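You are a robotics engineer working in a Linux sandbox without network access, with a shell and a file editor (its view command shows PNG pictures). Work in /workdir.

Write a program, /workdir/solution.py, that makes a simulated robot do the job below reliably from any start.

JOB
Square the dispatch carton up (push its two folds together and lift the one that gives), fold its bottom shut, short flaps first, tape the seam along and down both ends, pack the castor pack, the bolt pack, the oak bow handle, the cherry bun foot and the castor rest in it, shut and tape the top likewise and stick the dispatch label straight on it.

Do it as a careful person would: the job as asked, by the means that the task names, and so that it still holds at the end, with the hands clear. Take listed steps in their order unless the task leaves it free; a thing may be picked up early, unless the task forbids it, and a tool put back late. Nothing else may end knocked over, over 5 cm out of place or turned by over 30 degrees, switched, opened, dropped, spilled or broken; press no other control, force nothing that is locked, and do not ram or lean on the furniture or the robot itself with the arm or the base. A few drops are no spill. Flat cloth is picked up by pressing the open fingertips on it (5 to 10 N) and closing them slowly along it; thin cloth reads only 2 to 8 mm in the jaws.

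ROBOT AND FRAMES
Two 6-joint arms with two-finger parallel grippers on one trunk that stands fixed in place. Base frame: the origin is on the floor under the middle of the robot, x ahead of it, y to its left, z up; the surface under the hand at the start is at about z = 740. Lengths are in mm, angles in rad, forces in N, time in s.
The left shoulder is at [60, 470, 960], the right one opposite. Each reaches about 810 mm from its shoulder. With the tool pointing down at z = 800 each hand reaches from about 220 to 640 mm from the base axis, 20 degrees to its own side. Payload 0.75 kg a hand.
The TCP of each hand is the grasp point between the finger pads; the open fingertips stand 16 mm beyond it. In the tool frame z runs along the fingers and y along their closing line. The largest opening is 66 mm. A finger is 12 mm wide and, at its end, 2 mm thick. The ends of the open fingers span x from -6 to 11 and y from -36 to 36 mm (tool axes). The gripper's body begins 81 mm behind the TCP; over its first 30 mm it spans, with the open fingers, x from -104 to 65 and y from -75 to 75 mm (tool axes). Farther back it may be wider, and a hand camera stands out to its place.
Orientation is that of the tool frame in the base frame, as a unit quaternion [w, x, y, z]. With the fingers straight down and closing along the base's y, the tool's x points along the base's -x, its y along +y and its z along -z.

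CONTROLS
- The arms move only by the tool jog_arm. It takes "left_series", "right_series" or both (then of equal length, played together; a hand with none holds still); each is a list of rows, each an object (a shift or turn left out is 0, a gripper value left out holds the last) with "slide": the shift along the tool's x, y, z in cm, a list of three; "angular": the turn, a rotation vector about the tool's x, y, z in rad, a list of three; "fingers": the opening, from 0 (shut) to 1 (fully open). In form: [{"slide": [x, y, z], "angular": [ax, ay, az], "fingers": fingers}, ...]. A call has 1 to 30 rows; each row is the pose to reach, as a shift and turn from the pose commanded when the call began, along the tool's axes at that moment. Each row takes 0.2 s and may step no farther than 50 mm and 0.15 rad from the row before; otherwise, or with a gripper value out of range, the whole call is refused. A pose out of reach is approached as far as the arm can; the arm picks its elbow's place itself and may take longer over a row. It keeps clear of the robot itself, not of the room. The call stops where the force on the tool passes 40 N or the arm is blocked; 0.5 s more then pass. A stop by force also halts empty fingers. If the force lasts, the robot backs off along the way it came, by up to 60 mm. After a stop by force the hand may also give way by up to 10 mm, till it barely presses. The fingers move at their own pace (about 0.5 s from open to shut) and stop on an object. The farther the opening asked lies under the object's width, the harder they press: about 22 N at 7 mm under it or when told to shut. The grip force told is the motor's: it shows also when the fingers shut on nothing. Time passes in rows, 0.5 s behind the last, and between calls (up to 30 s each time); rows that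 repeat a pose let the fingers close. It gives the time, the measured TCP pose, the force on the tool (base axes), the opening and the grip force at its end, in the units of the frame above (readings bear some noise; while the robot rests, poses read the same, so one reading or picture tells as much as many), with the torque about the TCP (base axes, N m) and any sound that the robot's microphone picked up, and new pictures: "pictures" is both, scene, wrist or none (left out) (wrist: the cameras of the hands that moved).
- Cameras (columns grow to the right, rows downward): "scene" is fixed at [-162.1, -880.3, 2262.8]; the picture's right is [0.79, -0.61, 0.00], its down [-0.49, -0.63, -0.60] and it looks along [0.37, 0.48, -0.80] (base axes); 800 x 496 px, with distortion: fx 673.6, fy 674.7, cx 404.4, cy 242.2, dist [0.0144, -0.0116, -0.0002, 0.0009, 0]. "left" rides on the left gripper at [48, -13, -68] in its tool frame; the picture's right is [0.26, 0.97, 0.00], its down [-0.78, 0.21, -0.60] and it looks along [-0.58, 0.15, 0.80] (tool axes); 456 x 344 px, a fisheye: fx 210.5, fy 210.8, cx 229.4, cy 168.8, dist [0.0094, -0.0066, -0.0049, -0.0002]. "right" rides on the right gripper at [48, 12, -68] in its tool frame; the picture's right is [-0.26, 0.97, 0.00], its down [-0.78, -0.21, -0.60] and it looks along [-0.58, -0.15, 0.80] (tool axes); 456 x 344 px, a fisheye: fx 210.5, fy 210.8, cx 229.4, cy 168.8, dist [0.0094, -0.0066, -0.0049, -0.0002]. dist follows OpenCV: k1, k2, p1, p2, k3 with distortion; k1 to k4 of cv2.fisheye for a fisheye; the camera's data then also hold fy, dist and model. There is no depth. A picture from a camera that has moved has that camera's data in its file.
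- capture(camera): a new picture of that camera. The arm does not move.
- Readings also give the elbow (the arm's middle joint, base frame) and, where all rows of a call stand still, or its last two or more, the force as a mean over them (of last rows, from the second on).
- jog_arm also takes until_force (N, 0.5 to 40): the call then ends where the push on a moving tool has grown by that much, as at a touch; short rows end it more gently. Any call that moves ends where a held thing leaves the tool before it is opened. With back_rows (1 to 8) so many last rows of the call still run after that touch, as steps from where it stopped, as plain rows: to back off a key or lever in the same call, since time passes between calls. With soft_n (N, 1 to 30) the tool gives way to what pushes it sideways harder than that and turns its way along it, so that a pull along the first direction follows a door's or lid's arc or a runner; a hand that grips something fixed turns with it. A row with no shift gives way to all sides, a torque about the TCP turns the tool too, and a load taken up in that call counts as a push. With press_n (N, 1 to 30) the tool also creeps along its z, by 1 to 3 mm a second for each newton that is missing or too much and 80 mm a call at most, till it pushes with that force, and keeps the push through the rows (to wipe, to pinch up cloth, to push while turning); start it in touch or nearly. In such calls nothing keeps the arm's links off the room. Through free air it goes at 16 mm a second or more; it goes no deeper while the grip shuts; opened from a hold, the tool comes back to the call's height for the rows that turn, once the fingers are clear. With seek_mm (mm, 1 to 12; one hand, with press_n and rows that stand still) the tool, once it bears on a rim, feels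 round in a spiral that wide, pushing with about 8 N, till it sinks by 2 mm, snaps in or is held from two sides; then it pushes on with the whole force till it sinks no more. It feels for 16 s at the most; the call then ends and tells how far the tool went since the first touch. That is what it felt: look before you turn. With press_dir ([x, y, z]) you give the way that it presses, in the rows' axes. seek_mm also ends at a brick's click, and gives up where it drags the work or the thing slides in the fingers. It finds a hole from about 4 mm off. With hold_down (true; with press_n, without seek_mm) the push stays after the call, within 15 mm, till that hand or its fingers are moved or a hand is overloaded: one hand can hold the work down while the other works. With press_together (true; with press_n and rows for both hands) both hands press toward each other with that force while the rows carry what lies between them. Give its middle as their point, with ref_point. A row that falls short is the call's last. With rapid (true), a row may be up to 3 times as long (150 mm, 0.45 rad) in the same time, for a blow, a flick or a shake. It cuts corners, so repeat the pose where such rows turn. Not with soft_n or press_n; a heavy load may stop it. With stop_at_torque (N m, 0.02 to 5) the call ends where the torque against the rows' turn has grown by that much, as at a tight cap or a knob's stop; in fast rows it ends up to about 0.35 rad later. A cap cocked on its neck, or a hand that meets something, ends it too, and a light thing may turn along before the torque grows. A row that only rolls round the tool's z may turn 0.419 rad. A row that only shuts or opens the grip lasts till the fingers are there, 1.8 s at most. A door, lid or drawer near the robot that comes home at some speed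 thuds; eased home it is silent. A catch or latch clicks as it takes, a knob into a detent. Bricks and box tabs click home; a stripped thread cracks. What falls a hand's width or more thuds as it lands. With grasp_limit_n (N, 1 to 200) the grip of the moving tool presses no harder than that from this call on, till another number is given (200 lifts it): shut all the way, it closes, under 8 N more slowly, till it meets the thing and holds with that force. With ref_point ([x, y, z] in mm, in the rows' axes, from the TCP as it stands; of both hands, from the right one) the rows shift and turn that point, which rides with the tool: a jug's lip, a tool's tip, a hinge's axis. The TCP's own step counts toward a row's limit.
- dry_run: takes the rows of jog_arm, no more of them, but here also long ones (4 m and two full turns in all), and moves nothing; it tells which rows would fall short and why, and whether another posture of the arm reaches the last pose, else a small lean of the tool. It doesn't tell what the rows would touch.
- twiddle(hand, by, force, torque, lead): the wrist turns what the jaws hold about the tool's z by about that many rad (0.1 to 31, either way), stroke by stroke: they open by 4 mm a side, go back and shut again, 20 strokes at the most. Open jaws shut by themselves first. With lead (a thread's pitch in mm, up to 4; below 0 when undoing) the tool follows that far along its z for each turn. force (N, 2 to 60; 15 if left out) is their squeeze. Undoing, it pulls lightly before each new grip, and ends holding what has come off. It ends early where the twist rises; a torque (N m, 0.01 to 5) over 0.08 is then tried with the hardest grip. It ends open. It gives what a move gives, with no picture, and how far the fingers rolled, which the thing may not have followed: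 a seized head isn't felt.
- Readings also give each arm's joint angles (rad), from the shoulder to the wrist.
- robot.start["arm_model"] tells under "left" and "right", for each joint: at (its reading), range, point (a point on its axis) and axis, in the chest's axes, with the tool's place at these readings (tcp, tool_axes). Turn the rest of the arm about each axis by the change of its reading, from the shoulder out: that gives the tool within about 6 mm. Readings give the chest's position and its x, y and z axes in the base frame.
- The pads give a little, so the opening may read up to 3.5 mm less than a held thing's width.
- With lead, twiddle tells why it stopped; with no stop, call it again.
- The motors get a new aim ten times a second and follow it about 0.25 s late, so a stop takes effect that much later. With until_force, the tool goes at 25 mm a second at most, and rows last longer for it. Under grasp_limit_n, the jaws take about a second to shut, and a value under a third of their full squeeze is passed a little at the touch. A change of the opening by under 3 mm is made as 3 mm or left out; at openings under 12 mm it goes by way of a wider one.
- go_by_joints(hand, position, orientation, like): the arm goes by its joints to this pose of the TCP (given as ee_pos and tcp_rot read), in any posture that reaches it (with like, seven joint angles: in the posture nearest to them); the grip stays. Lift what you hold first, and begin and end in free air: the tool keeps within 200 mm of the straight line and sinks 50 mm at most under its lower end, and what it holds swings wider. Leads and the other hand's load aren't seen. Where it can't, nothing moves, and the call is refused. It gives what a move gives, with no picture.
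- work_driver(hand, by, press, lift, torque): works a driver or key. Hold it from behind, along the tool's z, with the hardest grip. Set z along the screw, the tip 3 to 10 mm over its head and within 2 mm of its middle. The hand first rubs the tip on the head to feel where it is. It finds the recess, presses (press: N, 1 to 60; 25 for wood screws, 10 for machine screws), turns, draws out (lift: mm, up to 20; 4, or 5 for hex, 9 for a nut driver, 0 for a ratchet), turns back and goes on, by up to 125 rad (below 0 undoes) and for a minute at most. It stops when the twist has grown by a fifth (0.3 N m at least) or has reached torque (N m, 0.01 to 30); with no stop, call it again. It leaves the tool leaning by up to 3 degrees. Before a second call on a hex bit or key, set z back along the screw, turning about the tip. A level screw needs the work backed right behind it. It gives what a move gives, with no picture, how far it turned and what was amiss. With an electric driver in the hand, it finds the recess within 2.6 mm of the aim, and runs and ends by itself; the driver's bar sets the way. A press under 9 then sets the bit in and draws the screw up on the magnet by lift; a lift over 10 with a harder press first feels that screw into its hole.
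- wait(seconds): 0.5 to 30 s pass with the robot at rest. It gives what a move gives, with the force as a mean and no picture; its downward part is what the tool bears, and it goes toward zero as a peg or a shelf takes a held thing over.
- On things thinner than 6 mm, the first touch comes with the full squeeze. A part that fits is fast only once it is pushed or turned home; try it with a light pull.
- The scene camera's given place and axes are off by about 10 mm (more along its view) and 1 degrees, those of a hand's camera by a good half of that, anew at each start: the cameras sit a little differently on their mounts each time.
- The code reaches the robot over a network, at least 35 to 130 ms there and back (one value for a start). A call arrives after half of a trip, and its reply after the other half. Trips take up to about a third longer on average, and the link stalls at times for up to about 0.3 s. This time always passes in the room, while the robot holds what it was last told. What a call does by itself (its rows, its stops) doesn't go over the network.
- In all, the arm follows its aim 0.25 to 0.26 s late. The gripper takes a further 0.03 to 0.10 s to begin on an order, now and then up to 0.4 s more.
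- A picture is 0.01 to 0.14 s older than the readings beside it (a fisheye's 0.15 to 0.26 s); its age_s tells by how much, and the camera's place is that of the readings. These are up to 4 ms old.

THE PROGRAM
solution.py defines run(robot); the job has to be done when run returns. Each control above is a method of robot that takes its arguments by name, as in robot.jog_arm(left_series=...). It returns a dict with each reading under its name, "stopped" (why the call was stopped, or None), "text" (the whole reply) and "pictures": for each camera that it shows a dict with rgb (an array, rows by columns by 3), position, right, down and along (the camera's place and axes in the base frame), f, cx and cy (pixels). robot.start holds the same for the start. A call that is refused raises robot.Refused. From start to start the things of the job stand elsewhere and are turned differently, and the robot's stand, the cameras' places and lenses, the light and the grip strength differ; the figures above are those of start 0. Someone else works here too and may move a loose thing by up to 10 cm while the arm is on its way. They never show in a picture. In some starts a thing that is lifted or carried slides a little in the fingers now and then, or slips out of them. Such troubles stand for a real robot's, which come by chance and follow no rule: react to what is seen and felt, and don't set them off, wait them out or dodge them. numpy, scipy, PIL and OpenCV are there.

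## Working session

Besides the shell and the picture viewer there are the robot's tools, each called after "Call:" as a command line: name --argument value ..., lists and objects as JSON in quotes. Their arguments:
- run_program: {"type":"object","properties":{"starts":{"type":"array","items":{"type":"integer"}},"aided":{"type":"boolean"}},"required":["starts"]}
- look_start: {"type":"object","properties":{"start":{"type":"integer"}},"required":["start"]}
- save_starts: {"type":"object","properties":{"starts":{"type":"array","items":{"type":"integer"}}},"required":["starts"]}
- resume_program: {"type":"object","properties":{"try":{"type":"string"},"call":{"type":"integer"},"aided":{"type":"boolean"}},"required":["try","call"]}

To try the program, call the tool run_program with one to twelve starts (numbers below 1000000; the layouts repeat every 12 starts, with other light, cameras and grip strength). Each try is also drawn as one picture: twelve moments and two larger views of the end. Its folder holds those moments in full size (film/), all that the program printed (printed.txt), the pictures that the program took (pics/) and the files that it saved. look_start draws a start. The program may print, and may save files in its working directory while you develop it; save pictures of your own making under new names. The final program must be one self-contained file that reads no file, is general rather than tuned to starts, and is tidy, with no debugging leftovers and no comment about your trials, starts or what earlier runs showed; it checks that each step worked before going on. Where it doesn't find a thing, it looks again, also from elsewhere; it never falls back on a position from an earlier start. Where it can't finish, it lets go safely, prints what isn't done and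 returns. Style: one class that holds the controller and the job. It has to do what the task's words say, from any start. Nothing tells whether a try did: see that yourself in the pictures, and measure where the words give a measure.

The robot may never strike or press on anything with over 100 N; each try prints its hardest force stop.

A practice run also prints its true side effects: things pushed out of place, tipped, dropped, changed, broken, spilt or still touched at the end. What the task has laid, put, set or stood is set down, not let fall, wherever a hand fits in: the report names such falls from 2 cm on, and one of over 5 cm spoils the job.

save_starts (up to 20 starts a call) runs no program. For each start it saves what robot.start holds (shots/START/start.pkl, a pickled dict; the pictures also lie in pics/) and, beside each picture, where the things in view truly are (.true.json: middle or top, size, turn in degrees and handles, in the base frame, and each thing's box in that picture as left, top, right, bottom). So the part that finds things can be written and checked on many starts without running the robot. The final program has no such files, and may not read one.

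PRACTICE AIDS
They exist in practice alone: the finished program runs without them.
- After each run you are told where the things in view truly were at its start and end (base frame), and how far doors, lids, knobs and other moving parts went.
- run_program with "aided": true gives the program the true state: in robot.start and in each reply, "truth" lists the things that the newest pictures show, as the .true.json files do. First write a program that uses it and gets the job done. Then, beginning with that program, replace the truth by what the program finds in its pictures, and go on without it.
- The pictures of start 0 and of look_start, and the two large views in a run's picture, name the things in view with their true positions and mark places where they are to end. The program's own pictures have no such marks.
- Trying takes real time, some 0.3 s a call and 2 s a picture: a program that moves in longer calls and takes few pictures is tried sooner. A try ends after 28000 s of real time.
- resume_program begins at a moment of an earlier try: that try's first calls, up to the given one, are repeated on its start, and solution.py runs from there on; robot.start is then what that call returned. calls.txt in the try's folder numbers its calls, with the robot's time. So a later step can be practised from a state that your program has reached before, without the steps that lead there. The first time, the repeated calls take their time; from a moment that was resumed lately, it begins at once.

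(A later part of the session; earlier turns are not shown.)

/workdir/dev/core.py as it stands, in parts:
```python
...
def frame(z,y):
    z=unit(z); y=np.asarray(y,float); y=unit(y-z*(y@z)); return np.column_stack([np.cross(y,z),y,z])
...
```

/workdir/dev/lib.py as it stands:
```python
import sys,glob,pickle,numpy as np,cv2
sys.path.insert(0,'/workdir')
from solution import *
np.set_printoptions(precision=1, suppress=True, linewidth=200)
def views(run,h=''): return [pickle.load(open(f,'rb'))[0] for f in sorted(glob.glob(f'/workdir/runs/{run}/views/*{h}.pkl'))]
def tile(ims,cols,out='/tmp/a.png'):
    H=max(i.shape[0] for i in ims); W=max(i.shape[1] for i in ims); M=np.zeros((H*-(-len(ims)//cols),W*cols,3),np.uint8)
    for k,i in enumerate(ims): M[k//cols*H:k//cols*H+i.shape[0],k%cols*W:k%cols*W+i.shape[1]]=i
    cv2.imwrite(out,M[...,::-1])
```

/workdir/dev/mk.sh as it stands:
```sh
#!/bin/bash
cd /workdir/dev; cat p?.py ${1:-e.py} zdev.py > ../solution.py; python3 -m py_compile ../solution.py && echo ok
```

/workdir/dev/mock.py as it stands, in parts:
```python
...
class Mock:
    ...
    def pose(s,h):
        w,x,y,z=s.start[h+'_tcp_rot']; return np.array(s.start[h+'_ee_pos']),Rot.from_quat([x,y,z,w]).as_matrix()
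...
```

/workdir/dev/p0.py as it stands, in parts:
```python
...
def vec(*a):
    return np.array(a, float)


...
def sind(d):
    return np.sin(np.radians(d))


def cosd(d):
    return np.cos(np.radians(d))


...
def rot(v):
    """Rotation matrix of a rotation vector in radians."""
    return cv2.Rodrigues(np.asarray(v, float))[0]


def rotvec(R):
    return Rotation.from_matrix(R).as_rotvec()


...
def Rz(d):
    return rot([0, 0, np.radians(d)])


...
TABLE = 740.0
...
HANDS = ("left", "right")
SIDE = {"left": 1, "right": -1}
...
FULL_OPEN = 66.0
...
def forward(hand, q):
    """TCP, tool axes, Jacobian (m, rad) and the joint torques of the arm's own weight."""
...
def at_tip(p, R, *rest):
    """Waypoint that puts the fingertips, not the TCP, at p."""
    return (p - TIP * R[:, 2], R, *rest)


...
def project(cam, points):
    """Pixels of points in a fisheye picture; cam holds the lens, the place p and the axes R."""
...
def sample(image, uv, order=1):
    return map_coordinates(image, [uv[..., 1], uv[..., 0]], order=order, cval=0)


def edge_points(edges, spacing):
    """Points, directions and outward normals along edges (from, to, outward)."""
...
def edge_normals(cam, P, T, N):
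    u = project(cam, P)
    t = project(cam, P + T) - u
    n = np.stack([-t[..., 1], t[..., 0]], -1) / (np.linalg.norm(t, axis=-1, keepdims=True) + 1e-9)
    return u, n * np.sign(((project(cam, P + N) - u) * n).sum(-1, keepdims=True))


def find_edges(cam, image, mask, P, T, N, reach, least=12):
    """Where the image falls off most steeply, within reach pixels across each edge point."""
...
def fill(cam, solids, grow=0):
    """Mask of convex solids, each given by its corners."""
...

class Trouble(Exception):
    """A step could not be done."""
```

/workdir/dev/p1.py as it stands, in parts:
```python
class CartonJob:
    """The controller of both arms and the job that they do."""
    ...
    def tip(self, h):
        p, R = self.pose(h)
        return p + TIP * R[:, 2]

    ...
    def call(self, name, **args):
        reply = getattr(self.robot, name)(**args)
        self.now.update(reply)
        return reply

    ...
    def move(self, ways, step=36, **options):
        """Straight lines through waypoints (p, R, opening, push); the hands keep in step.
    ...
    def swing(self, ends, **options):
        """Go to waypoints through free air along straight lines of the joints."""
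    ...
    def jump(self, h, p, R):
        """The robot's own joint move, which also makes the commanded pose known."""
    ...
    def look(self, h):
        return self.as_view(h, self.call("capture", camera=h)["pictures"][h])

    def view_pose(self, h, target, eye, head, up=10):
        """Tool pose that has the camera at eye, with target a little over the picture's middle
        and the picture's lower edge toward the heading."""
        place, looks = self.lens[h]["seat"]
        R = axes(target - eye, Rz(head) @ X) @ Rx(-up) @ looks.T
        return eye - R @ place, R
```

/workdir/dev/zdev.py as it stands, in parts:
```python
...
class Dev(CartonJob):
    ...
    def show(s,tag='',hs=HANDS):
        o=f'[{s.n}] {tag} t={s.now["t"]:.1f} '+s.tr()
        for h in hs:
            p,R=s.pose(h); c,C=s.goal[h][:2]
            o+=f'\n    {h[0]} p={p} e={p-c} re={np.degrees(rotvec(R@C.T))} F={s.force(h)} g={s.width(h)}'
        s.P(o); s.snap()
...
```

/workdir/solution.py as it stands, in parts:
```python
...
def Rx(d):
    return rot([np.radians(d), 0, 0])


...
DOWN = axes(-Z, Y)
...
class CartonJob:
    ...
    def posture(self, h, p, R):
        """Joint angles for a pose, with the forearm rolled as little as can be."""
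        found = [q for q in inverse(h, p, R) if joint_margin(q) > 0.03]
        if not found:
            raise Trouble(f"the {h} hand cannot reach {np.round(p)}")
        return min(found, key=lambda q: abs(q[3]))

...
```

View /tmp/a.png

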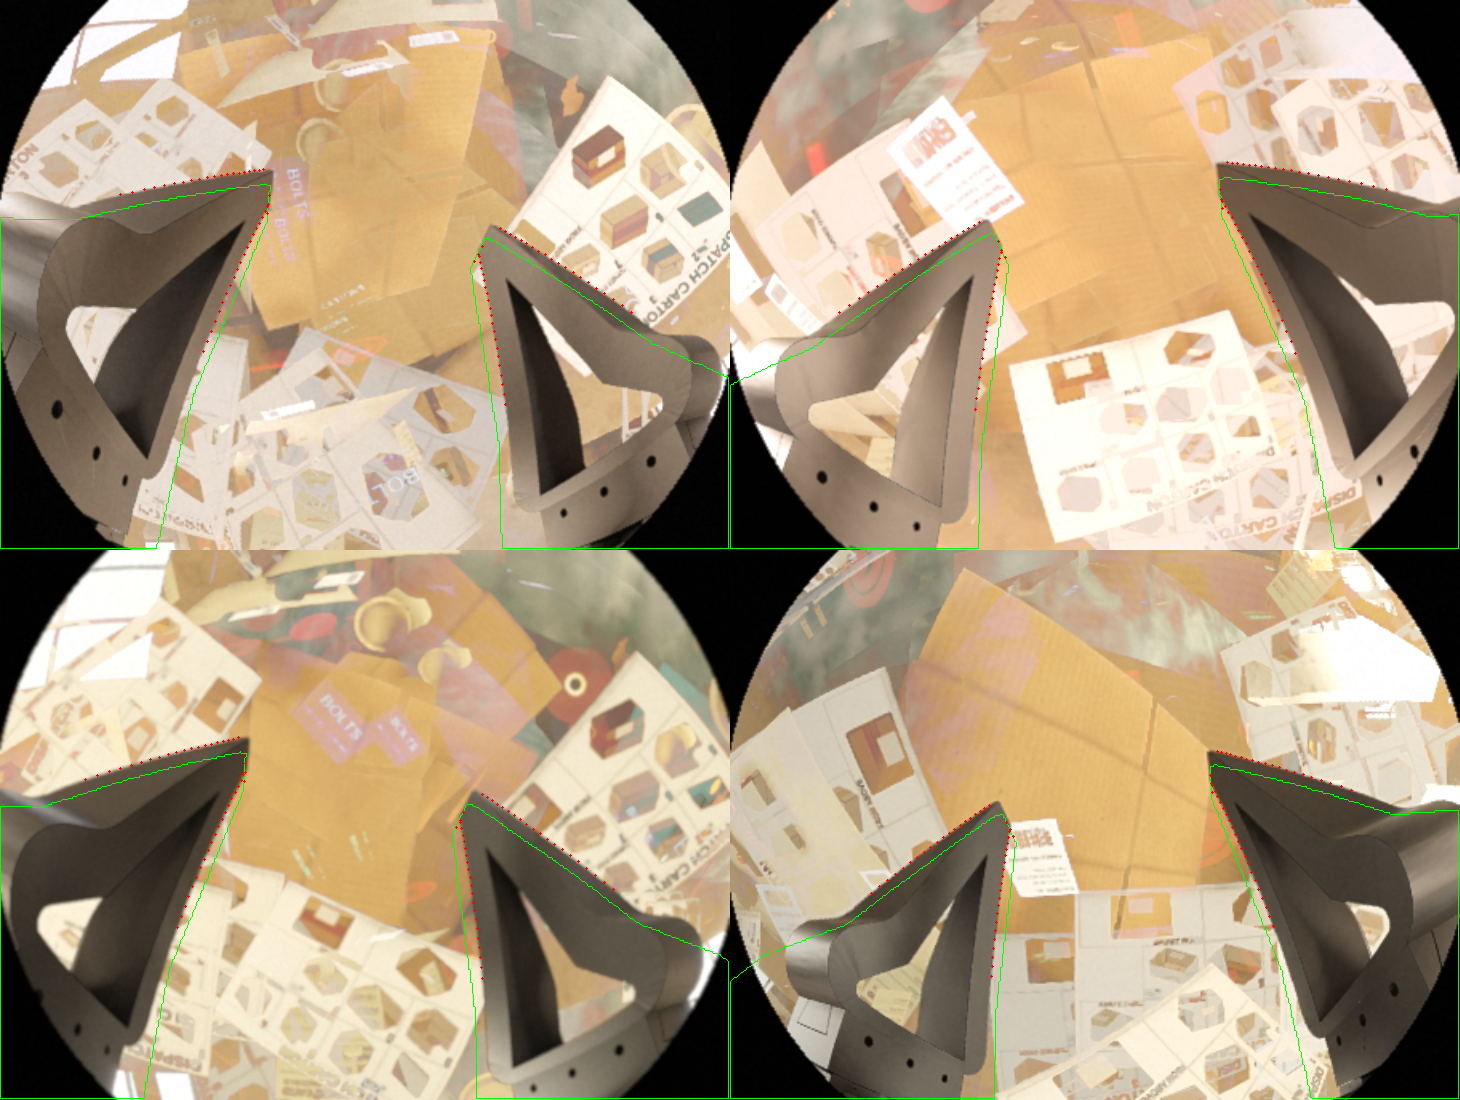

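```bash
cd /workdir; python3 - <<'E'
s=open('dev/p0.py').read()
add='''def nudged(cam, x):
    """The camera shifted by x[:3] mm and turned by x[3:] mrad."""
    return dict(cam, p=cam["p"] + x[:3], R=rot(x[3:] / 1000) @ cam["R"])


def grid(*ranges):
    return np.stack(np.meshgrid(*ranges, indexing="ij"), -1).reshape(-1, len(ranges))


def contrast(cam, image, mask, P, T, N, gap):
    """Mean fall of the image across edge points; P may hold many guesses at once."""
    u, n = edge_normals(cam, P, T, N)
    a, b = u - gap * n, u + gap * n
    return ((sample(image, a) - sample(image, b)) * sample(mask, a, 0) * sample(mask, b, 0)).mean(-1)


def resect(cam, image, mask, model, reaches, spread):
    """Camera pose that lays a model's edges on the picture, its information matrix, and the
    share of the edge points in view that agree."""
    P, T, N = model
    x = np.zeros(6)
    for reach in reaches:
        U, n, ok, seen = find_edges(nudged(cam, x), image, mask, P, T, N, reach)
        fit = least_squares(
            lambda x: np.r_[((project(nudged(cam, x), P[ok]) - U[ok]) * n[ok]).sum(1), x / spread * reach / 6],
            x, loss="cauchy", f_scale=reach / 5, max_nfev=15)
        x = fit.x
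    J = fit.jac[:-6]
    return nudged(cam, x), J.T @ J, np.sum(np.abs(fit.fun[:-6]) < 1) / max(seen.sum(), 40)


def tan_image(rgb):
    return gaussian_filter(rgb[..., 0].astype(float) - rgb[..., 2], 0.6)


# ---------------------------------------------------------------- the things

def finger_edges():
    edges = []
    for s in (-1, 1):
        edges += [(vec(-1, 33 * s, 16), vec(7, 33 * s, 16), Z)] * 4
        edges += [(vec(-3, 33 * s, 16), vec(-12, 33 * s, -34), -X),
                  (vec(8, 35 * s, 16), vec(20, 46 * s, -34), vec(1, s, 0))]
    return edge_points(edges, 2.6)


def finger_solids(opening):
    rings = [(17, -4, 9, 3), (-40, -14, 24, 17), (-52, -16, 28, 40), (-85, -20, 28, 40)]
    return [[(x, s * (opening / 2 + y), z) for z, x0, x1, thick in pair for x in (x0, x1) for y in (0, thick)]
            for s in (-1, 1) for pair in zip(rings, rings[1:])]


def flat_edges():
    """Outline of the flat carton about the middle of the wall that it lies on."""
    edges = [(vec(-45, 120, 3.5), vec(45, 120, 3.5), Y), (vec(-45, -290, 12), vec(45, -290, 12), -Y)]
    for s in (-1, 1):
        edges += [(vec(136 * s, -285, 13.5), vec(136 * s, -55, 13.5), s * X),
                  (vec(136 * s, -42, 3.5), vec(136 * s, 115, 3.5), s * X),
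                  (vec(55 * s, 118, 3.5), vec(131 * s, 118, 3.5), Y),
                  (vec(55 * s, -288, 13.5), vec(131 * s, -288, 13.5), -Y)]
    return edge_points(edges, 7)


def placed(model, p, R):
    P, T, N = model
    return P @ R.T + p, T @ R.T, N @ R.T


'''
s=s.replace("class Trouble",add+"class Trouble"); open('dev/p0.py','w').write(s)
E
cat > dev/p2.py <<'E'
    def seat(self, view, mount=None):
        """The camera in its tool's frame."""
        cam = dict(view, p=view["seat"][0], R=view["seat"][1])
        return nudged(cam, self.mount[view["hand"]] if mount is None else mount)

    def camera(self, view, offset=None, mount=None):
        """The camera in the base frame."""
        h = view["hand"]
        p, R = forward(h, view["q"] + (self.offset[h] if offset is None else offset))[:2]
        cam = self.seat(view, mount)
        return dict(cam, p=p + R @ cam["p"], R=R @ cam["R"])

    def clear_part(self, view):
        """The part of a picture that is inside the lens circle and not behind the fingers."""
        v, u = np.indices(view["rgb"].shape[:2])
        lit = np.hypot(u - view["cx"], v - view["cy"]) < 1.04 * view["f"]
        return (lit & ~fill(self.seat(view), finger_solids(view["opening"]), 3)).astype(float)

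    # ------------------------------------------------------------ calibration

    def find_fingers(self, views):
        """Camera place in the tool, from the open fingers, which stay dark in all pictures."""
        image = -gaussian_filter(np.max([v["rgb"][..., 0] for v in views], 0).astype(float), 0.6)
        cam, (P, T, N), mask = self.seat(views[0], np.zeros(6)), finger_edges(), np.ones_like(image)
        shifts = grid(*[np.arange(-16, 16.1, 2)] * 3)
        best = shifts[contrast(cam, image, mask, P[::3] - shifts[:, None], T[::3], N[::3], 3).argmax()]
        return resect(nudged(cam, np.r_[best, 0, 0, 0]), image, mask, (P, T, N), (6, 4, 2),
                      vec(5, 5, 5, 10, 10, 10))

    def find_flat(self, view):
        """Rough x, y and turn of the flat carton anywhere on the table."""
        cam, image, mask = self.camera(view), tan_image(view["rgb"]), self.clear_part(view)
        image = gaussian_filter(np.clip(image, 0, 110), 3)
        spots = grid(np.arange(250, 650, 12), np.arange(-200, 280, 12), [TABLE])
        best = []
        for turn in range(-48, 49, 6):
            P, T, N = placed([a[::3] for a in flat_edges()], 0, Rz(turn))
            score = contrast(cam, image, mask, P + spots[:, None], T, N, 6)
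            best.append((score.max(), *spots[score.argmax()][:2], turn))
        return vec(*max(best)[1:])

    def sight_flat(self, view, flat):
        """The camera's pose as the flat carton shows it, in the carton's frame."""
        cam, image, mask = self.camera(view), tan_image(view["rgb"]), self.clear_part(view)
        C = Rz(flat[2])
        cam.update(p=C.T @ (cam["p"] - vec(*flat[:2], TABLE)), R=C.T @ cam["R"])
        P, T, N = (a[::2] for a in flat_edges())
        turns = grid(*[np.arange(-175, 176, 35)] * 3)
        turned = np.einsum("kji,nj->kni", Rotation.from_rotvec(turns / 1000).as_matrix(), P - cam["p"])
        score = contrast(cam, gaussian_filter(np.clip(image, 0, 110), 2), mask, turned + cam["p"], T, N, 5)
        return max((resect(nudged(cam, np.r_[0, 0, 0, turns[k]]), image, mask, flat_edges(),
                           (12, 8, 4, 3), vec(15, 15, 15, 50, 50, 50)) for k in np.argsort(-score)[:3]),
                   key=lambda sight: sight[2])

    def adjust(self, fingers, sights, flat):
        """Joint zeros, camera mounts and the carton's place that suit all sightings best."""
        def whiten(information, spread):
            covariance = np.linalg.inv(information + 1e-6 * np.eye(6)) + np.diag(spread ** 2)
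            return np.linalg.inv(np.linalg.cholesky(covariance))

        def gap(cam, seen, p=0, C=np.eye(3)):
            return np.r_[C.T @ (cam["p"] - p) - seen["p"], rotvec(C.T @ cam["R"] @ seen["R"].T) * 1000]

        tips = {h: whiten(fingers[h][1], vec(0.7, 0.7, 0.7, 4, 4, 4)) for h in HANDS}
        weights = [whiten(sight[1], vec(2, 2, 2, 5, 5, 5)) for sight in sights]
        spread = np.tile(np.r_[np.radians([1.5, 1.2, 1.2, 3, 3, 3]) * 1000, 5, 5, 5, 10, 10, 10], 2)

        def errors(x):
            own = dict(zip(HANDS, x[:24].reshape(2, 2, 6)))
            out = [x[:24] / spread, (x[24:] - flat) / 500]
            out += [tips[h] @ gap(self.seat(fingers[h][0], own[h][1]), fingers[h][0]) for h in HANDS]
            for (seen, _, _), weight in zip(sights, weights):
                zeros, mount = own[seen["hand"]]
                out.append(weight @ gap(self.camera(seen, zeros / 1000, mount), seen,
                                        vec(*x[24:26], TABLE), Rz(x[26])))
            return np.concatenate(out)

        start = np.concatenate([np.r_[self.offset[h] * 1000, self.mount[h]] for h in HANDS] + [flat])
        fit = least_squares(errors, start, loss="soft_l1", f_scale=2, max_nfev=8, diff_step=None)
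        for h, (zeros, mount) in zip(HANDS, fit.x[:24].reshape(2, 2, 6)):
            self.offset[h], self.mount[h] = zeros / 1000, mount
        return fit.x[24:], np.abs(fit.fun[39:]).reshape(-1, 6).max(1)

    def calibrate_from(self, views):
        fingers = {h: self.find_fingers([v for v in views if v["hand"] == h]) for h in HANDS}
        flat, _ = self.adjust(fingers, [], np.zeros(3))
        flat, sights = self.find_flat(views[0]), []
        for view in views:
            sight = self.sight_flat(view, flat)
            if sight[2] > 0.6:
                sights.append(sight)
                flat, misfit = self.adjust(fingers, sights, flat)
        self.dbg = fingers, sights, misfit
        return flat

E
dev/mk.sh; cat > /tmp/c.py <<'E'
sys=__import__('sys'); sys.path.insert(0,'/workdir/dev')
from lib import *
import time
out={}
for run in('013_start1','013_start3','013_start4','013_start6'):
    s=CartonJob.__new__(CartonJob); s.offset={h:np.zeros(6) for h in HANDS}; s.mount={h:np.zeros(6) for h in HANDS}
    vs=views(run)[2:12]; t=time.time(); flat=s.calibrate_from(vs)
    c=next(v['truth']['carton'] for v in views(run) if 'carton' in v['truth'])
    print(run,'%.1fs'%(time.time()-t),flat-vec(*c['centre'][:2],c['yaw']+90),[round(x[2],2) for x in s.dbg[1]],s.dbg[2],[round(s.dbg[0][h][2],2) for h in HANDS])
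    for h in HANDS: print('   ',np.degrees(s.offset[h]),s.mount[h])
    out[run]=(s.dbg,flat)
pickle.dump(out,open('/tmp/cal.pkl','wb'))
E
python3 /tmp/c.py | sed 's/np.float64//g'
```

```text
ok
013_start1 4.3s [0.2 2.3 1. ] [(0.95), (0.98), (0.91), (0.91), (0.85), (0.96), (0.87), (0.88), (0.99), (0.98)] [0.8 0.8 1.1 1.1 1.1 0.9 1.5 1.1 0.8 1.2] [(0.92), (1.0)]
    [-0.1  0.2 -0.1 -0.3  0.4 -0.1] [-4.2 -0.1 -3.8  6.4  5.2  3.7]
    [ 0.8 -0.2  0.5 -1.  -2.4  1.6] [-6.6 -2.8  0.3  6.9 -1.   7.7]
013_start3 4.5s [-0.5 -0.9 -0.3] [(0.95), (0.97), (0.92), (0.95), (0.92), (0.89), (0.91), (0.93), (0.96), (0.98)] [0.7 0.4 1.1 1.2 1.4 1.5 1.9 0.9 1.5 1.3] [(0.99), (1.0)]
    [ 1.6  0.5 -0.3 -3.6 -1.  -1.3] [ 0.5  2.6  1.1 -4.4 -2.  -0.1]
    [ 1.2 -0.1  0.4 -3.  -0.8  0.3] [ 5.2 -1.6 -3.5 -7.2 11.4  3.4]
013_start4 4.4s [-7.3 -6.4 -0.1] [(0.98), (0.96), (0.85), (0.93), (0.94), (0.88), (0.87), (0.89), (0.99), (0.97)] [0.7 0.5 1.8 0.8 1.8 1.2 1.5 0.8 0.9 1.1] [(0.99), (0.98)]
    [-0.8 -0.  -0.3  4.2  1.9  4.5] [ 2.7  0.9 -3.2 12.9  4.6 -6.5]
    [ 1.5 -0.4  0.9 -4.7  1.   2.4] [ -3.7   0.3   5.8 -13.    6.   -6.9]
013_start6 4.2s [-8.6  5.3  1.3] [(0.99), (0.99), (0.86), (0.9), (0.96), (0.93), (0.92), (0.99), (0.99), (0.99)] [1.2 1.  2.  0.6 2.5 0.4 1.4 0.7 1.2 1.4] [(0.98), (0.89)]
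    [-1.6 -0.2 -0.2  3.1  3.8  0.8] [-5.3  5.1  3.8  8.9  0.7 -0.8]
    [ 0.6 -0.8  1.1  1.1 -2.1 -4.8] [-4.9  1.3 -5.5 -9.4 -9.6 -3.3]
```

```bash
cd /workdir; cat > /tmp/c2.py <<'E'
sys=__import__('sys'); sys.path.insert(0,'/workdir/dev')
from lib import *
import solution,inspect,textwrap
src=textwrap.dedent(inspect.getsource(CartonJob.adjust)).replace("/ 500","/ 0.3"); ns={}; exec(src,solution.__dict__,ns)
for run,((fingers,sights,_),flat) in pickle.load(open('/tmp/cal.pkl','rb')).items():
    c=next(v['truth']['carton'] for v in views(run) if 'carton' in v['truth']); tr=vec(*c['centre'][:2],c['yaw']+90); res=[]
    for f,fl in((CartonJob.adjust,flat),(ns['adjust'],tr)):
        s=CartonJob.__new__(CartonJob); s.offset={h:np.zeros(6) for h in HANDS}; s.mount={h:np.zeros(6) for h in HANDS}
        f(s,fingers,sights,fl); fl,m=f(s,fingers,sights,fl); r=[]
        for h,p,R in(('left',vec(440,160,760),Rx(-30)@DOWN),('right',vec(440,-250,760),DOWN),('left',vec(440,40,930),DOWN)):
            P,RR=forward(h,s.posture(h,p,R)+s.offset[h])[:2]; r.append(np.r_[Rz(-fl[2])@(P-vec(*fl[:2],0)),np.degrees(rotvec(Rz(-fl[2])@RR@R.T))])
        res.append(r); print(run,m,*[np.degrees(s.offset[h]) for h in HANDS])
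    print(np.array(res[0])-res[1])
E
python3 /tmp/c2.py
```

```text
013_start1 [0.8 0.8 1.1 1.1 1.1 0.9 1.5 1.1 0.8 1.2] [-0.1  0.2 -0.1 -0.3  0.4 -0.1] [ 0.8 -0.2  0.5 -1.  -2.4  1.6]
013_start1 [0.6 1.2 1.6 1.4 1.5 1.2 1.4 1.1 1.1 1.4] [ 0.2  0.5 -0.6 -0.4  0.6 -0.2] [ 0.6 -1.2  1.8 -0.9 -3.2  1.9]
[[ 1.7 -0.1  0.7  0.   0.1  0.1]
 [-0.8  0.1 -2.6 -0.2  0.4 -0.1]
 [ 1.3 -0.9  0.7 -0.1  0.1 -0.1]]
013_start3 [0.7 0.4 1.1 1.2 1.4 1.5 1.9 0.9 1.5 1.3] [ 1.6  0.5 -0.3 -3.6 -1.  -1.3] [ 1.2 -0.1  0.4 -3.  -0.8  0.3]
013_start3 [0.7 0.3 1.2 1.2 1.5 1.5 1.9 1.1 1.5 1.3] [ 1.5  0.4 -0.3 -3.6 -1.1 -1.3] [ 1.2 -0.   0.2 -3.  -0.8  0.2]
[[-0.2 -0.  -0.2 -0.  -0.   0. ]
 [ 0.5  0.4  0.4 -0.   0.  -0. ]
 [-0.2  0.  -0.2  0.   0.   0. ]]
013_start4 [0.7 0.5 1.8 0.8 1.8 1.2 1.5 0.8 0.9 1.1] [-0.8 -0.  -0.3  4.2  1.9  4.5] [ 1.5 -0.4  0.9 -4.7  1.   2.4]
013_start4 [1.4 0.5 2.7 1.  1.  2.2 1.5 2.2 1.7 1.8] [-1.6  0.2 -0.6  4.   2.3  4. ] [ 1.6  0.8 -0.7 -4.7  1.2  2.5]
[[ 2.5  1.3  0.7 -0.   0.1  0. ]
 [ 1.8  2.6  3.1 -0.1  0.2  0. ]
 [ 0.7 -0.2  0.7 -0.3 -0.  -0.3]]
013_start6 [1.2 1.  2.  0.6 2.5 0.4 1.4 0.7 1.2 1.4] [-1.6 -0.2 -0.2  3.1  3.8  0.8] [ 0.6 -0.8  1.1  1.1 -2.1 -4.8]
013_start6 [2.  1.  3.3 1.  1.3 0.6 2.1 0.7 2.3 1.7] [-1.5  1.2 -1.9  3.   4.   0.4] [-0.2 -0.5  0.7  1.1 -2.  -4.9]
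[[ 5.1 -0.7  3.9  0.2  0.3  0. ]
 [ 1.   0.   0.8  0.  -0.   0. ]
 [ 7.1 -1.9  4.6  0.1  0.1 -0.1]]
```

```bash
cd /workdir; python3 - <<'E'
s=open('dev/p2.py').read()
s=s.replace("        self.dbg = fingers, sights, misfit\n        return flat\n","""        if any(sum(s[0]["hand"] == h for s in sights) < 3 for h in HANDS) or np.median(misfit) > 3:
            return None
        return flat

    def calibrate(self):
        \"\"\"Look at the flat carton from several sides: that gives its place and the arms' errors.\"\"\"
        for h in HANDS:
            try:
                self.jump(h, self.pose(h)[0] + 30 * Z, DOWN)
            except self.robot.Refused:
                pass
        target = vec(440, -40, TABLE)
        for higher in (0, 40, -20):
            views = []
            for eye, head in (((320, 170, 1130), 0), ((300, 170, 1010), -70), ((430, 290, 960), 10),
                              ((460, 280, 1000), 85), ((290, 240, 1150), 105)):
                self.swing({h: (*self.view_pose(h, target, vec(*eye) * vec(1, SIDE[h], 1) + higher * Z,
                                                head * SIDE[h]), FULL_OPEN) for h in HANDS}, hold=1)
                views += [self.look(h) for h in HANDS]
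                if len(views) == 2:
                    flat = self.find_flat(views[0])
                    target = vec(*flat[:2], TABLE) - 85 * Rz(flat[2]) @ Y
            flat = self.calibrate_from(views)
            if flat is not None:
                return flat
        raise Trouble("the flat carton was not found")
""")
s=s.replace("flat, sights = self.find_flat(views[0]), []","flat, sights, misfit = self.find_flat(views[0]), [], [np.inf]")
open('dev/p2.py','w').write(s)
E
cat > dev/e.py <<'E'
    def init_job(self): pass
def exp(s):
    if s.n==0:
        if hasattr(s.robot,'mock'): c=s.truth['carton'] if 'carton' in s.truth else dict(centre=[440,40],yaw=-90); s.flat=vec(*c['centre'][:2],c['yaw']+90)
        else: s.flat=s.calibrate()
        s.show('cal'); s.P(s.flat,s.offset)
    o=vec(*s.flat[:2],TABLE); C=Rz(s.flat[2])
    def W(y,z,l,g=0,f=(0,0),x=0): return at_tip(o+C@vec(x,y,z),C@Rx(l)@DOWN,g,C@vec(0,*f))
    def rel(): s.P('    tips',*[C.T@(s.tip(h)-o) for h in HANDS])
    s.swing({'left':W(140,120,-28)[:3],'right':W(-305,120,0)[:3]})
    s.move({'left':[W(137,20,-28)],'right':[W(-305,20,0)]}); s.show('above'); rel()
    s.move({'left':[W(137,0,-28,f=(0,-4))],'right':[W(-305,0,0,f=(0,-3))]},step=8); s.show('table'); rel()
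    s.move({'left':[W(124,0,-28,f=(-2,-3)),W(124,0,-28,f=(-20,-4))],'right':[W(-293,0,0,f=(2,-1)),W(-293,0,0,f=(20,0))]},step=10); s.show('push'); rel()
    s.move({'left':[W(124,0,-28,f=(-20,-4))],'right':[W(-291,25,5,f=(20,1)),W(-286,45,20,f=(20,1))]},step=8); s.show('lift'); rel()
    s.cap=s.call('capture',camera='scene')
    def arc(a,f,l=None,r=176): return W(-120-r*cosd(a)-4*sind(a),3+r*sind(a)-4*cosd(a)-8-20*max(0,a-40)/50,l or 20+a/9,f=(f,0))
    s.move({'left':[W(124,0,-28,f=(-6,-4)),W(124,0,-28,f=(-2,-4))],'right':[arc(22,6),arc(35,3),arc(50,1)]},step=12); s.show('50'); rel()
    s.move({'right':[arc(a,0) for a in(65,80,95)]},step=15); s.show('95'); rel()
    s.move({'left':[W(145,0,-28),W(160,100,-28),W(260,200,-28)]}); s.show('left away'); 
    for top in(105,120,135):
        s.move({'right':[arc(a,0) for a in np.linspace(90,top,4)]},step=15); s.show(top,['right'])
        s.move({'right':[arc(a,0) for a in np.linspace(top,70,5)]},step=20); s.show('back',['right'])
        s.call('wait',seconds=5); s.show('wait',[])
        s.call('capture',camera='scene')
E
dev/mk.sh; for k in 1 3 6 10; do python3 dev/mock.py $k | tail -3; done
```

```text
ok
real 0 s, sim 48 s
real 0 s, sim 48 s
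real 0 s, sim 49 s
real 0 s, sim 48 s
```

Call:
run_program --starts '[3,10]' --aided true

```text
start 3: the program ran to its end; ended at 50 s after 21 calls; force stops 0; side effects: none; picture: runs/014_start3/film.png
truly, at the start (base frame, mm): dispatch carton middle [491.0, 16.0, 742.0], turned -111.0 degrees; castor pack middle [646.0, 286.0, 757.0], turned -155.0 degrees; dispatch carton inside top [449.0, 32.0, 828.0], turned -111.0 degrees; bolt pack middle [469.0, 292.0, 755.0], turned 47.0 degrees; oak bow handle middle [533.0, 409.0, 755.0], turned 169.0 degrees; cherry bun foot middle [372.0, 220.0, 759.0], turned -95.0 degrees; castor rest middle [377.0, 318.0, 749.0], turned 26.0 degrees; dispatch label middle [580.0, -527.0, 815.0], turned -94.0 degrees; dispatch carton back bottom flap middle [342.0, -108.0, 752.0], turned to 0.0 degrees (shut 90.0, open 0.0); dispatch carton back wall middle [429.0, -142.0, 752.0], turned to 178.0 degrees (shut 90.0, open 0.0); dispatch carton front bottom flap middle [403.0, 50.0, 742.0], turned to 0.0 degrees (shut 90.0, open 0.0); dispatch carton back top flap middle [517.0, -176.0, 752.0], turned to 0.0 degrees (shut 90.0, open 0.0); dispatch carton left bottom flap middle [420.0, 81.0, 749.0], turned to 0.0 degrees (shut 90.0, open 0.0); dispatch carton left wall middle [503.0, 49.0, 749.0], turned to 2.0 degrees (shut 90.0, open 0.0); dispatch carton front top flap middle [578.0, -18.0, 742.0], turned to 0.0 degrees (shut 90.0, open 0.0); dispatch carton left top flap middle [587.0, 16.0, 749.0], turned to 0.0 degrees (shut 90.0, open 0.0)
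truly, at the end (base frame, mm): dispatch carton middle [538.0, 103.0, 742.0], turned -105.0 degrees; castor pack middle [646.0, 286.0, 757.0], turned -155.0 degrees; dispatch carton inside top [495.0, 115.0, 829.0], turned -105.0 degrees; bolt pack middle [469.0, 292.0, 755.0], turned 47.0 degrees; oak bow handle middle [533.0, 409.0, 755.0], turned 169.0 degrees; cherry bun foot middle [372.0, 220.0, 759.0], turned -95.0 degrees; castor rest middle [377.0, 318.0, 749.0], turned 26.0 degrees; dispatch label middle [580.0, -527.0, 815.0], turned -94.0 degrees; dispatch carton back wall middle [494.0, -61.0, 752.0], turned to 178.0 degrees (shut 90.0, open 0.0); dispatch carton back bottom flap middle [403.0, -36.0, 751.0], turned to 0.4 degrees (shut 90.0, open 0.0); dispatch carton back top flap middle [584.0, -85.0, 751.0], turned to 0.4 degrees (shut 90.0, open 0.0); dispatch carton left wall middle [547.0, 137.0, 749.0], turned to 2.0 degrees (shut 90.0, open 0.0); dispatch carton left top flap middle [634.0, 114.0, 748.0], turned to 0.3 degrees (shut 90.0, open 0.0); dispatch carton left bottom flap middle [460.0, 161.0, 748.0], turned to 0.4 degrees (shut 90.0, open 0.0); red tape gun middle [560.0, -361.0, 769.0], turned 5.0 degrees; dispatch carton front top flap middle [628.0, 79.0, 742.0], turned to -0.0 degrees (shut 90.0, open 0.0)
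truly, parts that move: dispatch carton back bottom flap turns from 90 (shut) to 0 (open) degrees: 0 at the start, 0 to 0.4 on the way, 0.4 at the end; dispatch carton back wall turns from 90 (shut) to 0 (open) degrees: 178 at the start, 178 to 178 on the way, 178 at the end; dispatch carton front bottom flap turns from 90 (shut) to 0 (open) degrees: 0 at the start, 0 to 0.5 on the way, -0 at the end; dispatch carton back top flap turns from 90 (shut) to 0 (open) degrees: 0 at the start, 0 to 0.4 on the way, 0.4 at the end; dispatch carton left bottom flap turns from 90 (shut) to 0 (open) degrees: 0 at the start, -0.1 to 0.4 on the way, 0.4 at the end; dispatch carton left wall turns from 90 (shut) to 0 (open) degrees: 2 at the start, 2 to 2 on the way, 2 at the end; dispatch carton front top flap turns from 90 (shut) to 0 (open) degrees: 0 at the start, 0 to 0.2 on the way, -0 at the end; dispatch carton left top flap turns from 90 (shut) to 0 (open) degrees: 0 at the start, 0 to 0.3 on the way, 0.3 at the end

start 10: the program ran to its end; ended at 51 s after 21 calls; force stops 0; side effects: none; picture: runs/014_start10/film.png
truly, at the start (base frame, mm): dispatch carton middle [440.0, 40.0, 742.0], turned -90.0 degrees; castor pack middle [640.0, 226.0, 757.0], turned 125.0 degrees; dispatch carton inside top [395.0, 40.0, 828.0], turned -90.0 degrees; bolt pack middle [482.0, 369.0, 755.0], turned -172.0 degrees; oak bow handle middle [429.0, 223.0, 755.0], turned -171.0 degrees; cherry bun foot middle [325.0, 225.0, 759.0], turned -90.0 degrees; castor rest middle [356.0, 353.0, 749.0], turned -173.0 degrees; dispatch label middle [525.0, -490.0, 815.0], turned -90.0 degrees; dispatch carton back bottom flap middle [346.0, -130.0, 752.0],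 turned to 0.0 degrees (shut 90.0, open 0.0); dispatch carton right bottom flap middle [350.0, -165.0, 745.0], turned to -0.0 degrees (shut 90.0, open 0.0); dispatch carton front bottom flap middle [346.0, 40.0, 742.0], turned to 0.0 degrees (shut 90.0, open 0.0); dispatch carton left bottom flap middle [350.0, 75.0, 749.0], turned to 0.0 degrees (shut 90.0, open 0.0); dispatch carton back wall middle [440.0, -130.0, 752.0], turned to 178.0 degrees (shut 90.0, open 0.0); dispatch carton right wall middle [440.0, -165.0, 745.0], turned to 2.0 degrees (shut 90.0, open 0.0); dispatch carton left wall middle [440.0, 75.0, 749.0], turned to 2.0 degrees (shut 90.0, open 0.0); dispatch carton back top flap middle [534.0, -130.0, 752.0], turned to 0.0 degrees (shut 90.0, open 0.0)
truly, at the end (base frame, mm): dispatch carton middle [440.0, 96.0, 742.0], turned -92.0 degrees; castor pack middle [640.0, 226.0, 757.0], turned 125.0 degrees; dispatch carton inside top [395.0, 97.0, 828.0], turned -92.0 degrees; bolt pack middle [482.0, 369.0, 755.0], turned -172.0 degrees; oak bow handle middle [429.0, 227.0, 755.0], turned -177.0 degrees; cherry bun foot middle [324.0, 242.0, 759.0], turned -94.0 degrees; castor rest middle [356.0, 353.0, 749.0], turned -173.0 degrees; dispatch label middle [525.0, -490.0, 815.0], turned -90.0 degrees; dispatch carton right wall middle [433.0, -109.0, 745.0], turned to 2.0 degrees (shut 90.0, open 0.0); dispatch carton back wall middle [434.0, -74.0, 752.0], turned to 178.0 degrees (shut 90.0, open 0.0); dispatch carton right top flap middle [523.0, -112.0, 745.0], turned to -0.0 degrees (shut 90.0, open 0.0); dispatch carton right bottom flap middle [343.0, -106.0, 745.0], turned to -0.0 degrees (shut 90.0, open 0.0); dispatch carton back top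 flap middle [528.0, -77.0, 752.0], turned to 0.0 degrees (shut 90.0, open 0.0); dispatch carton back bottom flap middle [340.0, -71.0, 752.0], turned to 0.0 degrees (shut 90.0, open 0.0); red tape gun middle [449.0, -349.0, 769.0], turned 0.0 degrees; dispatch carton left wall middle [441.0, 131.0, 749.0], turned to 2.0 degrees (shut 90.0, open 0.0)
truly, parts that move: dispatch carton back bottom flap turns from 90 (shut) to 0 (open) degrees: 0 at the start, 0 to 0 on the way, 0 at the end; dispatch carton right bottom flap turns from 90 (shut) to 0 (open) degrees: -0 at the start, -0 to -0 on the way, -0 at the end; dispatch carton front bottom flap turns from 90 (shut) to 0 (open) degrees: 0 at the start, 0 to 0 on the way, 0 at the end; dispatch carton left bottom flap turns from 90 (shut) to 0 (open) degrees: 0 at the start, 0 to 0.1 on the way, 0.1 at the end; dispatch carton back wall turns from 90 (shut) to 0 (open) degrees: 178 at the start, 178 to 178 on the way, 178 at the end; dispatch carton right wall turns from 90 (shut) to 0 (open) degrees: 2 at the start, 2 to 2 on the way, 2 at the end; dispatch carton left wall turns from 90 (shut) to 0 (open) degrees: 2 at the start, 2 to 2 on the way, 2 at the end; dispatch carton back top flap turns from 90 (shut) to 0 (open) degrees: 0 at the start, 0 to 0 on the way, 0 at the end
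```

```bash
cd /workdir; for i in 1 2; do d=$(dev/L $i); echo $d; cat $d/log.txt | cut -c1-170; done
```

```text
/workdir/runs/014_start3
[0] cal t=0.0 C[491, 16, 742] y-111 t0 babo=0 bat=0 fbo=0 ft=0 lbo=0 lt=0 
    l p=[ 358.5  215.9 1060.6] e=[0. 0. 0.] re=[0. 0. 0.] F=[ 1.  -0.1  0.1] g=66.0
    r p=[ 337.6 -102.1 1031.6] e=[0. 0. 0.] re=[0. 0. 0.] F=[ 0.6  0.5 -0.4] g=66.0
[491.  16. -21.] {'left': array([0., 0., 0., 0., 0., 0.]), 'right': array([0., 0., 0., 0., 0., 0.])}
[2] above t=3.2 C[491, 16, 742] y-111 t0 babo=0 bat=0 fbo=0 ft=0 lbo=0 lt=0 
    l p=[547.7 145.8 787.7] e=[ 5.  -5.1 13.6] re=[-1.  -1.1 -0.1] F=[1.  1.  0.7] g=0.0
    r p=[ 385.3 -265.8  782.3] e=[3.6 2.9 6.3] re=[ 0.7 -0.7 -0.4] F=[0.7 1.1 0.6] g=0.0
    tips [  6.8 133.8  33.7] [   2.4 -300.7   26.3]
[3] table t=4.4 C[491, 16, 742] y-111 t0 babo=0 bat=0 fbo=0 ft=0 lbo=0 lt=0 
    l p=[544.6 147.4 761.8] e=[ 1.9 -3.5  7.7] re=[-0.7 -0.2 -0.3] F=[-9.7  7.5 11.8] g=0.0
    r p=[ 381.7 -267.7  757.1] e=[0.  1.  1.1] re=[ 0.2 -0.  -0.4] F=[-0.1 -0.5  3.9] g=0.0
    tips [  3.1 134.3   7.8] [  -0.4 -304.     1.1]
  >> 4 ['stopped in row 5 (left hand): the arm was blocked (hand on something outside); the commanded pose is now the measured one']
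[4] push t=6.3 C[497, 22, 742] y-112 t0 babo=0 bat=0 fbo=0 ft=0 lbo=0 lt=0 
    l p=[549.4 143.  762.1] e=[0. 0. 0.] re=[0. 0. 0.] F=[-1.1  0.4  1.1] g=0.0
    r p=[ 389.2 -254.   763.6] e=[0. 0. 0.] re=[0. 0. 0.] F=[-0.7 -0.7  1. ] g=0.0
    tips [  9.3 132.    8. ] [   1.7 -288.4    7.6]
  >> 5 ['stopped in row 7 (left hand): the arm was blocked; the commanded pose is now the measured one']
[5] lift t=8.1 C[496, 23, 742] y-111 t0 babo=0 bat=0 fbo=0 ft=0 lbo=-0 lt=0 
    l p=[547.1 144.2 762.1] e=[0. 0. 0.] re=[0. 0. 0.] F=[-1.6  1.3  0.6] g=0.0
    r p=[ 389.8 -254.6  792.7] e=[0. 0. 0.] re=[0. 0. 0.] F=[-1.7 -1.6 -0.3] g=0.0
    tips [  6.8 132.3   8. ] [   2.8 -287.3   36.8]
[7] 50 t=11.1 babo=0 bat=0 fbo=0 ft=0 lbo=-0 lt=0 
    l p=[533.7 123.  762. ] e=[ -4.4 -15.7   7.9] re=[-1.4 -0.9 -0.9] F=[-0.7 -0.2  6.3] g=0.0
    r p=[ 407.  -207.   884.1] e=[3.1 3.9 6.4] re=[ 0.4 -0.6 -0.2] F=[ 0.6 -0.2 -2.4] g=0.0
    tips [  1.8 107.5   8. ] [   1.6 -231.2  129.8]
[8] 95 t=13.7 babo=0 bat=0 fbo=0 ft=0 lbo=-0 lt=0 
    l p=[533.7 123.  762. ] e=[ -4.4 -15.7   7.9] re=[-1.5 -0.8 -0.8] F=[-0.4 -0.8  5.5] g=0.0
    r p=[452.6 -89.8 910.9] e=[3.4 3.2 8.5] re=[ 0.3 -0.9 -0.1] F=[-1.4 -2.3 -0.4] g=0.0
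    tips [  1.8 107.5   8. ] [   2.3 -104.3  157.2]
  >> 9 ['heard: thud']
[9] left away t=15.8 babo=0 bat=0 fbo=-0 ft=-0 lbo=0 lt=0 
    l p=[588.2 268.7 970.1] e=[ 1.3  2.9 15.9] re=[-0.9 -2.   0.4] F=[-5.9  1.4 -0.6] g=0.0
    r p=[452.9 -89.3 911.2] e=[3.7 3.7 8.8] re=[ 0.4 -0.9 -0.1] F=[-1.4 -2.2  0.2] g=0.0
[10] 105 t=18.1 babo=0 bat=0 fbo=-0 ft=-0 lbo=0 lt=0 
    r p=[465.4 -60.6 902.2] e=[5.5 4.3 8.5] re=[ 0.4 -0.9 -0.3] F=[-2.1 -3.2 -0.5] g=0.0
[11] back t=20.5 babo=0 bat=0 fbo=-0 ft=-0 lbo=0 lt=0 
    r p=[ 425.9 -158.1  905.3] e=[3.5 4.6 4.1] re=[ 0.8 -0.7 -0.1] F=[ 2.9  2.8 -0.1] g=0.0
[12] wait t=26.0 babo=0 bat=0 fbo=-0 ft=-0 lbo=0 lt=0 
[14] 120 t=29.3 C[538, 103, 742] y-105 t0 babo=0 bat=0 fbo=-0 ft=-0 lbo=0 lt=0 
    r p=[478.7 -22.1 882.2] e=[ 3.5  3.2 11.4] re=[ 0.7 -1.  -0.5] F=[-1.8 -2.8  0.6] g=0.0
[15] back t=31.8 C[538, 103, 742] y-105 t0 babo=0 bat=0 ft=-0 lbo=0 lt=0 
    r p=[ 425.6 -158.9  906.6] e=[3.2 3.8 5.4] re=[ 0.4 -0.5 -0.1] F=[ 2.   1.8 -1.1] g=0.0
[16] wait t=37.4 C[538, 103, 742] y-105 t0 babo=0 bat=0 ft=-0 lbo=0 lt=0 
[18] 135 t=41.2 C[538, 103, 742] y-105 t0 babo=0 bat=0 fbo=-0 ft=-0 lbo=0 lt=0 
    r p=[493.8  12.8 848.7] e=[ 5.5  3.8 11.4] re=[ 0.7 -0.8 -0.4] F=[-2.6 -3.1  1.3] g=0.0
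[19] back t=44.4 C[538, 103, 742] y-105 t0 babo=0 bat=0 ft=-0 lbo=0 lt=0 
    r p=[ 425.4 -158.2  906.4] e=[3.  4.5 5.2] re=[ 0.7 -0.9  0. ] F=[ 2.5  2.8 -0.4] g=0.0
[20] wait t=49.9 C[538, 103, 742] y-105 t0 babo=0 bat=0 ft=-0 lbo=0 lt=0 
real 70 s, sim 50 s
/workdir/runs/014_start10
[0] cal t=0.0 C[440, 40, 742] y-90 t0 babo=0 bat=0 fbo=0 lbo=0 rbo=-0 rw=2 
    l p=[ 422.7  317.3 1049.2] e=[0. 0. 0.] re=[0. 0. 0.] F=[-0.6 -0.6  0.2] g=66.0
    r p=[ 279.3  -72.  1055.2] e=[0. 0. 0.] re=[0. 0. 0.] F=[ 0.5  0.5 -0.2] g=66.0
[440.  40.   0.] {'left': array([0., 0., 0., 0., 0., 0.]), 'right': array([0., 0., 0., 0., 0., 0.])}
[2] above t=3.4 C[440, 40, 742] y-90 t0 lbo=0 lt=0 rbo=-0 rt=-0 rw=2 
    l p=[446.4 179.5 783. ] e=[ 6.4 -5.   8.9] re=[-0.4 -1.1  0.1] F=[0.7 0.  1.1] g=0.0
    r p=[ 443.4 -264.6  782.9] e=[3.4 0.4 6.9] re=[ 1.4 -0.5 -0.2] F=[1.  0.2 0. ] g=0.0
    tips [  6.7 131.9  28.9] [   3.5 -304.2   26.9]
[3] table t=4.6 C[440, 40, 742] y-90 t0 lbo=0 lt=0 rbo=-0 rt=-0 rw=2 
    l p=[441.5 181.7 754.2] e=[ 1.5 -2.8  0.1] re=[-0.  -0.4 -0.5] F=[0.2 0.8 1.3] g=0.0
    r p=[ 439.1 -265.5  757.3] e=[-0.9 -0.5  1.3] re=[ 0.8  0.5 -0.3] F=[-0.4 -0.1  1. ] g=0.0
    tips [  1.6 134.2   0.1] [  -1.  -305.3    1.3]
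[4] push t=6.3 C[441, 93, 742] y-92 t0 fbo=0 ft=0 lbo=0 lt=0 rbo=-0 rw=2 
    l p=[417.7 128.  761.3] e=[-22.3 -43.6   7.2] re=[-1.2 -0.6 -4.5] F=[-1.2  0.3 -0.1] g=0.0
    r p=[ 426.8 -202.6  768.3] e=[-13.2  50.4  12.3] re=[ 3.3 -1.3  3.8] F=[-1.3 -1.4 -1.1] g=0.0
    tips [-22.7  80.2   7.3] [ -12.9 -241.6   12.3]
[5] lift t=8.7 C[441, 94, 742] y-92 t0 fbo=0 ft=0 lbo=0 lt=0 rbo=-0 rw=2 
    l p=[418.1 127.5 761.8] e=[-21.9 -44.1   7.7] re=[-1.3 -0.7 -4.6] F=[-0.8  1.6 -0.4] g=0.0
    r p=[ 425.8 -200.6  818.8] e=[-14.2  50.9  18.8] re=[ 3.  -1.5  4.6] F=[ 3.4  2.  -1.6] g=0.0
    tips [-22.3  79.6   7.8] [ -14.3 -234.4   64.1]
[7] 50 t=11.5 C[441, 94, 742] y-92 t0 fbo=0 ft=0 lbo=0 lt=0 rt=-0 rw=2 
    l p=[441.3 159.5 756.9] e=[  1.3 -12.    2.8] re=[-0.4 -0.8 -0.8] F=[ 1.2 -1.4  2.6] g=0.0
    r p=[ 439.4 -196.7  885.7] e=[-0.6  6.4  8. ] re=[ 0.9 -0.2  0.1] F=[-0.3  0.1 -1.8] g=0.0
    tips [  1.4 111.9   2.8] [  -0.5 -229.6  131.4]
[8] 95 t=14.1 C[441, 94, 742] y-92 t0 bat=0 fbo=0 ft=0 lbo=0 lt=0 rw=2 
    l p=[441.3 159.7 756.9] e=[  1.3 -11.8   2.8] re=[-0.4 -0.8 -0.8] F=[ 0.5 -1.9  2.1] g=0.0
    r p=[440.8 -73.5 915.6] e=[ 0.8  3.3 13.1] re=[ 1.3 -0.5 -0.5] F=[-3.2 -2.3  0.2] g=0.0
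    tips [  1.4 112.1   2.8] [   1. -105.  162.]
[9] left away t=16.3 C[440, 96, 742] y-92 t0 babo=0 bat=0 fbo=0 ft=0 rt=-0 rw=2 
    l p=[441.4 308.3 961. ] e=[1.4 0.8 6.9] re=[-0.4 -1.1 -0.1] F=[-0.1 -0.8 -1.6] g=0.0
    r p=[441.3 -72.9 915.1] e=[ 1.3  3.9 12.6] re=[ 1.3 -0.5 -0.5] F=[-2.4 -1.6 -0.2] g=0.0
[10] 105 t=18.5 C[440, 96, 742] y-92 t0 babo=0 bat=0 fbo=0 ft=0 rt=-0 rw=2 
    r p=[441.  -42.8 908. ] e=[ 1.   3.9 14.3] re=[ 1.4 -0.4 -0.4] F=[-2.2 -3.1 -0.7] g=0.0
[11] back t=20.9 C[440, 96, 742] y-92 t0 babo=0 bat=0 lt=0 rt=-0 rw=2 
    r p=[ 440.2 -149.6  908.9] e=[0.2 1.8 7.7] re=[ 0.9 -0.6 -0.1] F=[ 3.2  2.  -0.2] g=0.0
[12] wait t=26.6 C[440, 96, 742] y-92 t0 babo=0 bat=0 lt=0 rt=-0 rw=2 
[14] 120 t=30.0 C[440, 96, 742] y-92 t0 babo=0 bat=0 fbo=0 ft=0 rt=-0 rw=2 
    r p=[442.8   0.1 886.5] e=[ 2.8  4.3 15.7] re=[ 1.5 -0.6 -0.7] F=[-2.8 -2.3  1. ] g=0.0
[15] back t=32.7 C[440, 96, 742] y-92 t0 babo=0 bat=0 rbo=-0 rt=-0 rw=2 
    r p=[ 442.7 -148.9  907.8] e=[2.7 2.5 6.7] re=[ 1.  -0.4 -0.1] F=[ 3.5  1.6 -0.5] g=0.0
[16] wait t=38.3 C[440, 96, 742] y-92 t0 babo=0 bat=0 rbo=-0 rt=-0 rw=2 
[18] 135 t=42.5 C[440, 96, 742] y-92 t0 babo=0 bat=0 fbo=0 ft=0 lbo=0 lt=0 
    r p=[441.9  38.1 852.2] e=[ 1.9  5.7 14.8] re=[ 1.4 -0.4 -0.5] F=[-2.9 -2.4  0.2] g=0.0
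[19] back t=45.7 C[440, 96, 742] y-92 t0 babo=0 bat=0 rbo=-0 rt=-0 rw=2 
    r p=[ 439.6 -150.2  906.9] e=[-0.4  1.2  5.7] re=[ 0.8 -0.6  0.4] F=[2.5 1.5 0.3] g=0.0
[20] wait t=51.3 C[440, 96, 742] y-92 t0 babo=0 bat=0 rbo=-0 rt=-0 rw=2 
real 72 s, sim 51 s
```

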